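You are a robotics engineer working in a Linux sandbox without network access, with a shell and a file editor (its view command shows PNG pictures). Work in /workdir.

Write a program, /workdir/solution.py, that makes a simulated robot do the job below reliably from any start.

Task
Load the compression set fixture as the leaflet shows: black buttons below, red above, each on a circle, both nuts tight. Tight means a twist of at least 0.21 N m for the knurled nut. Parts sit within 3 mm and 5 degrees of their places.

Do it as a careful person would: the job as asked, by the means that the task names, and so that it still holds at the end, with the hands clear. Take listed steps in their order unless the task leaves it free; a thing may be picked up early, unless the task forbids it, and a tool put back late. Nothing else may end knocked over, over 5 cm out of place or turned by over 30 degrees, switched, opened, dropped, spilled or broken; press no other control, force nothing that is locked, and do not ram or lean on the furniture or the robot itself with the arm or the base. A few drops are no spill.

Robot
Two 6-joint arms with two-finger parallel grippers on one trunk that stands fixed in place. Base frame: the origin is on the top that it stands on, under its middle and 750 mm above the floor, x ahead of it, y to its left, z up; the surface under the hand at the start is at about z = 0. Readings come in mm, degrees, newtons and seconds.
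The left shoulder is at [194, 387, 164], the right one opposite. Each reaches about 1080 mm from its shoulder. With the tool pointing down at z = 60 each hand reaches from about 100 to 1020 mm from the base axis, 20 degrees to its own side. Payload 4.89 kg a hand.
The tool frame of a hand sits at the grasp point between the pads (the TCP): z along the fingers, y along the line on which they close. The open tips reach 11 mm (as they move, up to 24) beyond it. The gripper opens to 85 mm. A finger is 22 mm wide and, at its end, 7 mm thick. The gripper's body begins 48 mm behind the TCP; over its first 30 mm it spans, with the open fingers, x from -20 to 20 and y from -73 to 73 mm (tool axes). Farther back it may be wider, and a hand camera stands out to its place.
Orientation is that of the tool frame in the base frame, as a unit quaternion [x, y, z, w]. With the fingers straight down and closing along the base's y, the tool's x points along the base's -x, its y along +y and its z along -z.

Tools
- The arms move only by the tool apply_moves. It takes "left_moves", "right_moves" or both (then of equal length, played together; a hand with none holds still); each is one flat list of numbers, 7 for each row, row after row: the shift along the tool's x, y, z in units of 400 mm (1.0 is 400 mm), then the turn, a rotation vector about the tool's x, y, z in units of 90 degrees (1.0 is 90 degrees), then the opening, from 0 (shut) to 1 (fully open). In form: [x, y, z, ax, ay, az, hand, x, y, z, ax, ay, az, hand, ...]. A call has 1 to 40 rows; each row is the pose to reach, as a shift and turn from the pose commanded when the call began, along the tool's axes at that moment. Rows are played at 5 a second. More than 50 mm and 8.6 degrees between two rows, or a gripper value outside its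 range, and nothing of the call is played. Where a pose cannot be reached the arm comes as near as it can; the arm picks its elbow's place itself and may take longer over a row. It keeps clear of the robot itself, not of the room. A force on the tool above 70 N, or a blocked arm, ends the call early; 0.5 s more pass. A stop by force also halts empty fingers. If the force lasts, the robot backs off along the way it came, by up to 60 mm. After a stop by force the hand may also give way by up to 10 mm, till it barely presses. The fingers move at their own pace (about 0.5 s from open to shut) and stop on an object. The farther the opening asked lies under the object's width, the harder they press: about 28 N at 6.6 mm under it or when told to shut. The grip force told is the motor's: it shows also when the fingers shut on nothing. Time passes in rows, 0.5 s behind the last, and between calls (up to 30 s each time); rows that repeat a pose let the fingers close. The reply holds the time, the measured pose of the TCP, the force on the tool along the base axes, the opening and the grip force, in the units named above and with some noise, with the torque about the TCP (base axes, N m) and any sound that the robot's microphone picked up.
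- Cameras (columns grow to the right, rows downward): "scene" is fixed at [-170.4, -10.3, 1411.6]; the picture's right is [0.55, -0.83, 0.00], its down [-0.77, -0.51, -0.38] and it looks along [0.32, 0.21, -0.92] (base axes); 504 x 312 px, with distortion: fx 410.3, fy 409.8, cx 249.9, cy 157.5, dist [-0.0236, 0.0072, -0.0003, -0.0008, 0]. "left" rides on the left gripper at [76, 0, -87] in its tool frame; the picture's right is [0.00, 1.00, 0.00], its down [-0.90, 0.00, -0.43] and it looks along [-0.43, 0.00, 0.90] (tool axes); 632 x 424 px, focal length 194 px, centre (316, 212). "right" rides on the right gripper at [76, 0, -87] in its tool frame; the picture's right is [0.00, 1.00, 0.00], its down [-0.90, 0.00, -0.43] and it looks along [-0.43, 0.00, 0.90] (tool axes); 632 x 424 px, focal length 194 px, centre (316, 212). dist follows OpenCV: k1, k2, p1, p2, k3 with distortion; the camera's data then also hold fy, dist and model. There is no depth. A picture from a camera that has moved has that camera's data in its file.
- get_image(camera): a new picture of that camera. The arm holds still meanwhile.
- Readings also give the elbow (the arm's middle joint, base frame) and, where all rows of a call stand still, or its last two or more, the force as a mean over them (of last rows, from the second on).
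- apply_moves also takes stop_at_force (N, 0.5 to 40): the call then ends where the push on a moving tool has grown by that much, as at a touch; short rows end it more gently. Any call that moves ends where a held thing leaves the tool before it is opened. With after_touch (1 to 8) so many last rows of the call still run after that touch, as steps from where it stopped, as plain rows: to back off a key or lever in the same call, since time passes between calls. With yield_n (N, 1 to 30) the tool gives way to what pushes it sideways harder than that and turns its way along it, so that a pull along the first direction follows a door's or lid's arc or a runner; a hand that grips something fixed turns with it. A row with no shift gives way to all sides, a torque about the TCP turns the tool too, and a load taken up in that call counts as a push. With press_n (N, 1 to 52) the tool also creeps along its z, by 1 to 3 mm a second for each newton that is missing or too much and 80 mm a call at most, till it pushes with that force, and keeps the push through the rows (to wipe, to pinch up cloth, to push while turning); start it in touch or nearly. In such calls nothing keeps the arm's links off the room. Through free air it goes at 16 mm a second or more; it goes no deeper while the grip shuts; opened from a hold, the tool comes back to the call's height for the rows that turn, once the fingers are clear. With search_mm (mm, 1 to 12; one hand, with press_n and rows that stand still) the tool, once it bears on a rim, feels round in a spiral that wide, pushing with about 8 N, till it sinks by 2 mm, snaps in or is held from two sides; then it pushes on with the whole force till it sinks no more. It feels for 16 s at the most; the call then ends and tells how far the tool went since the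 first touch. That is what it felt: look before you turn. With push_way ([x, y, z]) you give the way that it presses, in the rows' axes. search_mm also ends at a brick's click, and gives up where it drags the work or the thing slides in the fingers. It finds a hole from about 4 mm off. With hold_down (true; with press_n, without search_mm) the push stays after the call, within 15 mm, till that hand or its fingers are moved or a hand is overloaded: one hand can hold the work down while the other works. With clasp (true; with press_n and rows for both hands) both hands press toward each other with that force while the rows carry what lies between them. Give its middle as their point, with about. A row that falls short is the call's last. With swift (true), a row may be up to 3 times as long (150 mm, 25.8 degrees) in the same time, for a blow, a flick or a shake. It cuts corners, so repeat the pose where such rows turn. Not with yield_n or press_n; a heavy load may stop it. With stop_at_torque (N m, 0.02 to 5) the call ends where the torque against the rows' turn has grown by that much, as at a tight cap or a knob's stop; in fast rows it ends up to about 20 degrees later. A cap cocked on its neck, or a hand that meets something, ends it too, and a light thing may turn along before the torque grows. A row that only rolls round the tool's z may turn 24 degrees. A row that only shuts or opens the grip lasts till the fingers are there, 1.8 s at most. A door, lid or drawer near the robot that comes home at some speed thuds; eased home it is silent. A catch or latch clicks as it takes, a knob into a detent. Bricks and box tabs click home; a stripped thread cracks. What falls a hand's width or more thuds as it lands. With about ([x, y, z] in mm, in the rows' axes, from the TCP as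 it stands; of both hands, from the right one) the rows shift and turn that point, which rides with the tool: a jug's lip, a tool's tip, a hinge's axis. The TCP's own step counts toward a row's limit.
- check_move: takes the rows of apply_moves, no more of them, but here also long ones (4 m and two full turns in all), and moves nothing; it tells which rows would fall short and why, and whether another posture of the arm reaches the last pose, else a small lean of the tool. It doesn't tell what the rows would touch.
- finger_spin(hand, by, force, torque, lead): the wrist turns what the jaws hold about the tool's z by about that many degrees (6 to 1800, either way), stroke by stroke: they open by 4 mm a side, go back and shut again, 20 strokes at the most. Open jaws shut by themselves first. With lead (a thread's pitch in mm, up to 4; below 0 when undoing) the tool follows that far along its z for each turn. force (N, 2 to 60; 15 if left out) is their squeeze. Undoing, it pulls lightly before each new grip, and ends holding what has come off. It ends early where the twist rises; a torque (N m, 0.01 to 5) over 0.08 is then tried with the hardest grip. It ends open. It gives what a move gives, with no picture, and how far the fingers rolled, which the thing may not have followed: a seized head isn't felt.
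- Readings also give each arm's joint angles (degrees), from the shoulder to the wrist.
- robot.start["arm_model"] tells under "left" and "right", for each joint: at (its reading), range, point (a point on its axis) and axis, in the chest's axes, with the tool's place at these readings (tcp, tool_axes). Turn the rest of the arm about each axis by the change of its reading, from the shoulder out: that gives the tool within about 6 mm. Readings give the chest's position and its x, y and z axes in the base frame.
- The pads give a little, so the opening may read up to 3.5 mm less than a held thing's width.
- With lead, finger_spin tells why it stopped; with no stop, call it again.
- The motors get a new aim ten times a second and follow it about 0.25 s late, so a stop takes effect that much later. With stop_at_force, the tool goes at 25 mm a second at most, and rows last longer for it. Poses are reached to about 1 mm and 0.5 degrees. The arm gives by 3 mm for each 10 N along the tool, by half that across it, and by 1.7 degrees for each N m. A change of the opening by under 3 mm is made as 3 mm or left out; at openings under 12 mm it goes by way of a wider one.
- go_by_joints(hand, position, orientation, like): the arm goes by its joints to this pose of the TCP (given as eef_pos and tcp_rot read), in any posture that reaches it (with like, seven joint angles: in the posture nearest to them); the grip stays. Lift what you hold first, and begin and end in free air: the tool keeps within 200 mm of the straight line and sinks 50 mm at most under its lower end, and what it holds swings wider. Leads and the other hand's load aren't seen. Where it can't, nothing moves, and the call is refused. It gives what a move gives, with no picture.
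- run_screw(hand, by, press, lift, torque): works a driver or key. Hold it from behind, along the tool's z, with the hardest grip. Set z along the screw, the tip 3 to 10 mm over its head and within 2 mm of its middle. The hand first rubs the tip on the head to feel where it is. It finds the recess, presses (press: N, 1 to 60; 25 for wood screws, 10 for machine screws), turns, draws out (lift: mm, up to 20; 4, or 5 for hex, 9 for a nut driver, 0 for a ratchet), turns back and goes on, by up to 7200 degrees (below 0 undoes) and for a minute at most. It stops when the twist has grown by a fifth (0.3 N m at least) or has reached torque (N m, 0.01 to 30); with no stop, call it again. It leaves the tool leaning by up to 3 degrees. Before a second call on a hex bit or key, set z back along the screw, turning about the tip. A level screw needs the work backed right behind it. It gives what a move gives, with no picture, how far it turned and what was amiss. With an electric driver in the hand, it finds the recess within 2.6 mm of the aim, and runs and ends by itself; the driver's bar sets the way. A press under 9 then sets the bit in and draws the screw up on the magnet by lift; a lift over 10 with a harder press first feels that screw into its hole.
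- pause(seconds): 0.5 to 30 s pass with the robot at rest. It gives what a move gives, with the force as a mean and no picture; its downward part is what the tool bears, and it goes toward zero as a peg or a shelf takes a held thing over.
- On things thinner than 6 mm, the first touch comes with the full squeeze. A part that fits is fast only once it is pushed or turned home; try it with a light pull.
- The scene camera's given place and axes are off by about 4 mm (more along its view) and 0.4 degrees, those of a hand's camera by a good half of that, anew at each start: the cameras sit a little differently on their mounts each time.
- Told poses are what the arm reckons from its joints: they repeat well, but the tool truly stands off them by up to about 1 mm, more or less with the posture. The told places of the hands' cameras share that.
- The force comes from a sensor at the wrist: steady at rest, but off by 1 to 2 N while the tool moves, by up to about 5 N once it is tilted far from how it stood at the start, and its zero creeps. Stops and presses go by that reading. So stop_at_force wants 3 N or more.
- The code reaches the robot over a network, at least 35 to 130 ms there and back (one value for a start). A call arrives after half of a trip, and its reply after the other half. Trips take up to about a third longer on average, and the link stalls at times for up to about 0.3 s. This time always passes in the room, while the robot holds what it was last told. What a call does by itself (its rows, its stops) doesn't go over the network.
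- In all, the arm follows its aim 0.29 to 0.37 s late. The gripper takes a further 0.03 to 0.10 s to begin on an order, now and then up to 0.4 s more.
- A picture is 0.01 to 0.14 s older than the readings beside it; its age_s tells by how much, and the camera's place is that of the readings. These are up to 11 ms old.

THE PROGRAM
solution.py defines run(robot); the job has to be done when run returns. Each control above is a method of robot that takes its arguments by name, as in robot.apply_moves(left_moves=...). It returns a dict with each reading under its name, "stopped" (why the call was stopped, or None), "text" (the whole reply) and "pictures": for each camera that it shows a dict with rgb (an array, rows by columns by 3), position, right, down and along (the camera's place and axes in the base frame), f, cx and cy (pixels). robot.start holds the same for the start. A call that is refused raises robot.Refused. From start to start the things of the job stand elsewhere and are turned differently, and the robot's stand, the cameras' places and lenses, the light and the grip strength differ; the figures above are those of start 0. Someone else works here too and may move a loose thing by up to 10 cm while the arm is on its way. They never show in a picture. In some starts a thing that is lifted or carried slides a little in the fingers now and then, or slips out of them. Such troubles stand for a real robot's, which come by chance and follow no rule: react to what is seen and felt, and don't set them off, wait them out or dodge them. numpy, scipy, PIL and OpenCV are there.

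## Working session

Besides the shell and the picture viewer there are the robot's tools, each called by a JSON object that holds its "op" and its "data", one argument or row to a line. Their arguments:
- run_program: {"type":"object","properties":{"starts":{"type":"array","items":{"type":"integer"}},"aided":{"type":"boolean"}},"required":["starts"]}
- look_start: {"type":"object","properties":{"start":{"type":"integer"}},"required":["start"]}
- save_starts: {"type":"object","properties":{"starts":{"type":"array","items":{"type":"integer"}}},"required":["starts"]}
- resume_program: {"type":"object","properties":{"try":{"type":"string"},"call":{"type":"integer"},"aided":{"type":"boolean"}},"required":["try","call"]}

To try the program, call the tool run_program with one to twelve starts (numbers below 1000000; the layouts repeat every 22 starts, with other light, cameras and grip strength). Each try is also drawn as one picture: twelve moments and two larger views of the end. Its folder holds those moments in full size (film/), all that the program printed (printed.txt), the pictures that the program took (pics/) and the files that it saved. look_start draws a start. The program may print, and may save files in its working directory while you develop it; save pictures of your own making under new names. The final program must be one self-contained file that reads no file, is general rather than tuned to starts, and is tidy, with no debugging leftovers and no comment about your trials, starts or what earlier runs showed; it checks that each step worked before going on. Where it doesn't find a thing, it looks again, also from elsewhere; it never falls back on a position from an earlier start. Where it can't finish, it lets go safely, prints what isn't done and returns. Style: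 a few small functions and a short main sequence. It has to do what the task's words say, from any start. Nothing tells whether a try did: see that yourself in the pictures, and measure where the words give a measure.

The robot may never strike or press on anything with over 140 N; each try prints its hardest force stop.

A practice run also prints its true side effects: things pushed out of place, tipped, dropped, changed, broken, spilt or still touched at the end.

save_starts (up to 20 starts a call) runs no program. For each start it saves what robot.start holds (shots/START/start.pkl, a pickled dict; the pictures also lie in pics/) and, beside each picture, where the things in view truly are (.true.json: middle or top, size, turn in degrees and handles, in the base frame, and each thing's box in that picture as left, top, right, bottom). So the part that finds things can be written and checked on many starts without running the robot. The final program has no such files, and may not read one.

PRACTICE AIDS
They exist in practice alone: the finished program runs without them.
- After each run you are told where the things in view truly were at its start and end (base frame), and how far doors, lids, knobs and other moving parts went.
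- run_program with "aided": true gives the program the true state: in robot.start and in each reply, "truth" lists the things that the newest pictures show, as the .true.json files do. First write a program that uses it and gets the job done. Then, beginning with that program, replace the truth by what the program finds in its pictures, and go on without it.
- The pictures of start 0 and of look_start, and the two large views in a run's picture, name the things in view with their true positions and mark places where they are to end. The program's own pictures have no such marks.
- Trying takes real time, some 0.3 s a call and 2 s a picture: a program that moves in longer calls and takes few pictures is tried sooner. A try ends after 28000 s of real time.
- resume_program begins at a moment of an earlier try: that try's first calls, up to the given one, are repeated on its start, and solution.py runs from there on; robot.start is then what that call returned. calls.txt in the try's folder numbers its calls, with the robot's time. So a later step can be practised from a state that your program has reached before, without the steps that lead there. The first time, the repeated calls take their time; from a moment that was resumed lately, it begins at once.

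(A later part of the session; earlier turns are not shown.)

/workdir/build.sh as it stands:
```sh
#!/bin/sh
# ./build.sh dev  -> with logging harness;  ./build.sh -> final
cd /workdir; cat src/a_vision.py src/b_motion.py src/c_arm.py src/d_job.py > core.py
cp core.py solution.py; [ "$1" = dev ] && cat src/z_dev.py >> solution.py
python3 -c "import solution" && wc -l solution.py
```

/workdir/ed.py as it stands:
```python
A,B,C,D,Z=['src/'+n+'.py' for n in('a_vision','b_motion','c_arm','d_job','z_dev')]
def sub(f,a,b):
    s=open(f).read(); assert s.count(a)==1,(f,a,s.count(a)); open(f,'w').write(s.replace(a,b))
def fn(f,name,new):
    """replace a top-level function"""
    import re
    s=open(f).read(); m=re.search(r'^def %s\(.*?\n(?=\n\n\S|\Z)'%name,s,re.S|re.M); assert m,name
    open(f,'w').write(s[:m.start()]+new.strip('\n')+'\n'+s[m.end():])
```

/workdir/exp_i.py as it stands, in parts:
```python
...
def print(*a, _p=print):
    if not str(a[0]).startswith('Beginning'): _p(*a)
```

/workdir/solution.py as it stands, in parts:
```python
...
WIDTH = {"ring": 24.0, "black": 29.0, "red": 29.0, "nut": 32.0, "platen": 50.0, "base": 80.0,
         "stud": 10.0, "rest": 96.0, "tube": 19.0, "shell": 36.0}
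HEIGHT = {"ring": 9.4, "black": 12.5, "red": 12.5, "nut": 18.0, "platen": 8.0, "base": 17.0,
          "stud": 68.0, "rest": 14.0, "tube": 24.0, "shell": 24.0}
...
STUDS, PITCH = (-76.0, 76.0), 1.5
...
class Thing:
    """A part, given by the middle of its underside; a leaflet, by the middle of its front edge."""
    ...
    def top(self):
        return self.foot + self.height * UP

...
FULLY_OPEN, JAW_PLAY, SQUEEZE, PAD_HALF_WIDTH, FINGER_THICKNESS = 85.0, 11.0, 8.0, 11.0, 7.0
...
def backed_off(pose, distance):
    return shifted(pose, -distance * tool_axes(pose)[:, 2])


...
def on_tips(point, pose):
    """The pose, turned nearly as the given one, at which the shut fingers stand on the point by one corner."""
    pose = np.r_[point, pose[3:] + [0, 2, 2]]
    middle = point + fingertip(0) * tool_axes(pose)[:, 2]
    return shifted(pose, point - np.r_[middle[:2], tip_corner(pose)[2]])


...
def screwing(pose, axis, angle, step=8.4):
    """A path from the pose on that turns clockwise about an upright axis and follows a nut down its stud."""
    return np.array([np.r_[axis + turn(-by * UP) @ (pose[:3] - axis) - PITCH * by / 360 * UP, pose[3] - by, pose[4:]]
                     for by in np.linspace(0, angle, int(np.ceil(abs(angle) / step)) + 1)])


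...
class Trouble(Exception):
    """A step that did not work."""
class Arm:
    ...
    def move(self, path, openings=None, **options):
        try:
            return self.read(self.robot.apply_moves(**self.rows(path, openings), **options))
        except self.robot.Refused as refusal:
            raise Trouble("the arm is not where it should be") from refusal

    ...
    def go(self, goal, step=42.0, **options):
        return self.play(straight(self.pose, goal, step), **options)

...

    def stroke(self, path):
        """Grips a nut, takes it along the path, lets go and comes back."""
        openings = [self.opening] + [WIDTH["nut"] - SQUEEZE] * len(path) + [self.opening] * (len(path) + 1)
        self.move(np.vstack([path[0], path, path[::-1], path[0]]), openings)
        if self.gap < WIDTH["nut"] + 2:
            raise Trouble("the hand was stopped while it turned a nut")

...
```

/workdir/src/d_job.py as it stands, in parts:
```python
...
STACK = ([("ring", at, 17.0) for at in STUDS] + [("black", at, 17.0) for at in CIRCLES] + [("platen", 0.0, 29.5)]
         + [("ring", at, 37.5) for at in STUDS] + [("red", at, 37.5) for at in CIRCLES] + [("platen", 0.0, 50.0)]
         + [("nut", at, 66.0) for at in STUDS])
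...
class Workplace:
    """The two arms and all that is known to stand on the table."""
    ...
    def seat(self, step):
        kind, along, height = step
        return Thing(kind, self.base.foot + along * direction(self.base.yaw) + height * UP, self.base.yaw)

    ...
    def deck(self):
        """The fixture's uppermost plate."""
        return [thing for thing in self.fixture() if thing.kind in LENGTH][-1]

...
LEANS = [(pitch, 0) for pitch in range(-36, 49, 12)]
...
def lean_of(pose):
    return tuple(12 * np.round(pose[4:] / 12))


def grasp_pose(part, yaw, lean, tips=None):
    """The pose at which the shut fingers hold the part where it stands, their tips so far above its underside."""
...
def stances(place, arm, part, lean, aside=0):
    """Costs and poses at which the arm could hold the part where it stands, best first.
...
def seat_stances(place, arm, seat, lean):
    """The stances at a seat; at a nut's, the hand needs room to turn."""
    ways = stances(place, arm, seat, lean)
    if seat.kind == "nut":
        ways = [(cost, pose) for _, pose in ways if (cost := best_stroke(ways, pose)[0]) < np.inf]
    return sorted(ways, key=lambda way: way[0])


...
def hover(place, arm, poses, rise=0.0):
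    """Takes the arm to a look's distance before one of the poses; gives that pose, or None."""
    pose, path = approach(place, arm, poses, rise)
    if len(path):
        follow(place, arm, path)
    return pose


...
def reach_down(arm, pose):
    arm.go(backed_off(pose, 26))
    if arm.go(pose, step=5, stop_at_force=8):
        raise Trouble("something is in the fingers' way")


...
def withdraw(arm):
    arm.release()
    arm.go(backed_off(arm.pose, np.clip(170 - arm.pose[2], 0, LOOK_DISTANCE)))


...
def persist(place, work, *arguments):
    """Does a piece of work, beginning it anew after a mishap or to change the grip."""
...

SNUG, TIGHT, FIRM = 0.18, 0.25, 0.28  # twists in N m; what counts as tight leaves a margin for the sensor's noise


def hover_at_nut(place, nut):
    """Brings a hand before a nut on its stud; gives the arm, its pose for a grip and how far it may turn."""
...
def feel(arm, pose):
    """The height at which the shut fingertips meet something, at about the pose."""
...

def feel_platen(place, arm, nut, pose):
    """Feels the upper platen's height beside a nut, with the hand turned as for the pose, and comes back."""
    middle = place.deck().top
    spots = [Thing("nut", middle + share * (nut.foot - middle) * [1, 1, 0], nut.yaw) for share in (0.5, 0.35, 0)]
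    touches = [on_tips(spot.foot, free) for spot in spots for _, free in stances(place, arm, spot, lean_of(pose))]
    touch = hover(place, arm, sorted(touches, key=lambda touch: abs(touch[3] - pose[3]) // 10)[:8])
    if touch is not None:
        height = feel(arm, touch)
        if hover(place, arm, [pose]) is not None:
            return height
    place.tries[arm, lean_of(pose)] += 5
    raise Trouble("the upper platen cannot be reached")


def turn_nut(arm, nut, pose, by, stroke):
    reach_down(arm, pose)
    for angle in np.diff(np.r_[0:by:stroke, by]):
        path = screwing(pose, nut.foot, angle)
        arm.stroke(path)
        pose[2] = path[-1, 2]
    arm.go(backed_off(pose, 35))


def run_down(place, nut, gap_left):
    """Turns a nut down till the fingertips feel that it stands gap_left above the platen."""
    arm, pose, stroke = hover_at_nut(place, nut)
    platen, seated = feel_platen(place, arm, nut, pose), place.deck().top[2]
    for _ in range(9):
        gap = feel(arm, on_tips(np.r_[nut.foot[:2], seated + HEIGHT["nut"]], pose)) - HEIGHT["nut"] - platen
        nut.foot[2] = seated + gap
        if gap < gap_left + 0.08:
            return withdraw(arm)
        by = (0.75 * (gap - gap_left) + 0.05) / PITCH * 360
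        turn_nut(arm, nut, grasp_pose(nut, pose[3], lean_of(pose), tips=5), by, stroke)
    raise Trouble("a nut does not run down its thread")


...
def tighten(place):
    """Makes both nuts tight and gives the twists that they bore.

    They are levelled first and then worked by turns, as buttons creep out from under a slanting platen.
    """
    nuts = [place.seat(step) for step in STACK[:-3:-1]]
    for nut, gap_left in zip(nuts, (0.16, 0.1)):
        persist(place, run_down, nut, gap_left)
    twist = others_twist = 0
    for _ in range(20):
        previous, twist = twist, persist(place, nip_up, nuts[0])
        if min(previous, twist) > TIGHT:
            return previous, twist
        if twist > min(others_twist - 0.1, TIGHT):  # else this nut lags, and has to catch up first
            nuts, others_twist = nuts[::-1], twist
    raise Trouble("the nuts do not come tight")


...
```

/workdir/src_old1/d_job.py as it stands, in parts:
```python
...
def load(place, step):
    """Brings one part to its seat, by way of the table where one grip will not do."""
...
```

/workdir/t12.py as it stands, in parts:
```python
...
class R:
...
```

```bash
cd /workdir; cp -r src src_old11; cat > e6.py <<'EOF'
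from ed import *
sub(C,'''    def stroke(self, path):
        """Grips a nut, takes it along the path, lets go and comes back."""
        openings = [self.opening] + [WIDTH["nut"] - SQUEEZE] * len(path) + [self.opening] * (len(path) + 1)
        self.move(np.vstack([path[0], path, path[::-1], path[0]]), openings)
''','''    def stroke(self, path, undo):
        """Goes along the path and comes back, with a nut in the grip on the way out or, to undo it, on the way back."""
        grip = WIDTH["nut"] - SQUEEZE
        out, back = (self.opening, grip) if undo else (grip, self.opening)
        openings = [self.opening] + [out] * len(path) + [back] * len(path) + [self.opening]
        self.move(np.vstack([path[0], path, path[::-1], path[0]]), openings)
''')
fn(D,'feel_platen','''
def platen_heights(place, arm, pose):
    """Feels the upper platen's middle as often as asked, always in the same way, and comes back before the pose."""
    spot = Thing("nut", place.deck().top)
    touches = [on_tips(spot.foot, free) for _, free in stances(place, arm, spot, lean_of(pose))]
    touches.sort(key=lambda touch: abs(touch[3] - pose[3]))
    while (touch := hover(place, arm, touches[:8])) is not None:
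        height, touches = feel(arm, touch), [touch]
        if hover(place, arm, [pose]) is None:
            break
        yield height
    place.tries[arm, lean_of(pose)] += 5
    raise Trouble("the upper platen cannot be reached")
''')
fn(D,'turn_nut','''
def turn_nut(arm, nut, pose, stroke, distance):
    """Screws a nut down by the distance, or up if that is below zero."""
    pose, by = grasp_pose(nut, pose[3], lean_of(pose), tips=5), abs(distance) / PITCH * 360
    reach_down(arm, pose)
    for angle in np.diff(np.r_[0:by:stroke, by]):
        path = screwing(pose, nut.foot, angle)
        arm.stroke(path, undo=distance < 0)
        pose[2] = path[-1, 2]
    arm.go(backed_off(pose, 35))
''')
fn(D,'run_down','''
def run_down(place, nut, first):
    """Turns a nut down till the fingertips feel that it stands just over the platen.

    The first nut can be set more finely: it is turned on till it tips the platen, and then back by as much.
    """
    arm, pose, stroke = hover_at_nut(place, nut)
    heights, seated = platen_heights(place, arm, pose), place.deck().top[2]
    level = next(heights)
    for _ in range(12):
        gap = feel(arm, on_tips(np.r_[nut.foot[:2], seated + HEIGHT["nut"]], pose)) - HEIGHT["nut"] - level
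        nut.foot[2] = seated + gap
        if gap < 0.25 and not first:
            return withdraw(arm)
        if gap < 0.25 and (rise := next(heights) - level) > 0.25:
            turn_nut(arm, nut, pose, stroke, -rise / LEVER)
            return withdraw(arm)
        turn_nut(arm, nut, pose, stroke, max(0.75 * gap, 0.2))
    raise Trouble("a nut does not run down its thread")
''')
sub(D,'''for the sensor's noise
''','''for the sensor's noise
LEVER = 2.45  # how far the platen's middle rises for each mm that one nut alone presses its end down
''')
sub(D,'''    nuts = [place.seat(step) for step in STACK[:-3:-1]]
    for nut, gap_left in zip(nuts, (0.16, 0.1)):
        persist(place, run_down, nut, gap_left)
    twist = others_twist = 0
''','''    nuts = [place.seat(step) for step in STACK[-2:]]
    for nut in reversed(nuts):
        persist(place, run_down, nut, nut is nuts[-1])
    twist, others_twist = 0, FIRM
''')
EOF
python3 e6.py; ./build.sh dev; sed -n '/^def tighten/,/^def views_from_side/p' src/d_job.py; cat > t56.py <<'EOF'
from t12 import *
PL=pickle.load(open('places.pkl','rb'))
for s in range(22):
    place=Workplace(R()); place.base,place.parts,place.furniture,place.clutter=PL[s]; place.parts=[]; place.loaded=list(STACK); o=[]
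    for step in STACK[-2:]:
        nut=place.seat(step)
        ways,arm=min([(w,a) for a in place.arms for l in LEANS if (w:=seat_stances(place,a,nut,l))],key=lambda p:p[0][0][0]); pose=ways[0][1]
        st=stances(place,arm,Thing('nut',place.deck().top),lean_of(pose))
        o.append((arm.hand,int(pose[4]),len(st),int(min([abs(f[3]-pose[3]) for _,f in st] or [999]))))
    print(s,o)
EOF
python3 t56.py
```

```text
1604 solution.py
def tighten(place):
    """Makes both nuts tight and gives the twists that they bore.

    They are levelled first and then worked by turns, as buttons creep out from under a slanting platen.
    """
    nuts = [place.seat(step) for step in STACK[-2:]]
    for nut in reversed(nuts):
        persist(place, run_down, nut, nut is nuts[-1])
    twist, others_twist = 0, FIRM
    for _ in range(20):
        previous, twist = twist, persist(place, nip_up, nuts[0])
        if min(previous, twist) > TIGHT:
            return previous, twist
        if twist > min(others_twist - 0.1, TIGHT):  # else this nut lags, and has to catch up first
            nuts, others_twist = nuts[::-1], twist
    raise Trouble("the nuts do not come tight")


def views_from_side(place):
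0 [('right', 0, 23, 0), ('right', 0, 23, 0)]
1 [('right', 0, 18, 3), ('right', 0, 18, 3)]
2 [('right', 0, 23, 0), ('right', 0, 23, 0)]
3 [('right', 0, 22, 0), ('right', 0, 22, 0)]
4 [('right', 0, 22, 0), ('right', 0, 22, 0)]
5 [('right', 0, 23, 1), ('left', 0, 22, 1)]
6 [('left', 0, 22, 5), ('right', 0, 23, 5)]
7 [('left', 0, 23, 4), ('right', 0, 22, 4)]
8 [('right', 0, 22, 2), ('right', 0, 22, 2)]
9 [('left', 0, 22, 2), ('right', 0, 23, 2)]
10 [('right', 0, 23, 0), ('right', 0, 23, 0)]
11 [('left', 0, 23, 4), ('right', 0, 22, 4)]
12 [('left', 0, 22, 2), ('left', 0, 22, 2)]
13 [('left', 0, 22, 0), ('left', 12, 16, 0)]
14 [('right', 0, 22, 0), ('right', 0, 22, 0)]
15 [('left', 0, 22, 6), ('right', 0, 23, 6)]
16 [('right', 0, 23, 0), ('right', 0, 23, 0)]
17 [('left', 0, 23, 5), ('left', 12, 18, 5)]
18 [('right', 0, 22, 0), ('right', 0, 22, 0)]
19 [('right', 0, 22, 0), ('right', 0, 22, 0)]
20 [('left', 0, 23, 0), ('right', 0, 22, 0)]
21 [('right', 0, 23, 0), ('right', 0, 23, 0)]
```

```bash
cd /workdir && wc -l src/*.py solution.py
```

```text
   401 src/a_vision.py
   148 src/b_motion.py
   107 src/c_arm.py
   866 src/d_job.py
    82 src/z_dev.py
  1604 solution.py
  3208 total
```

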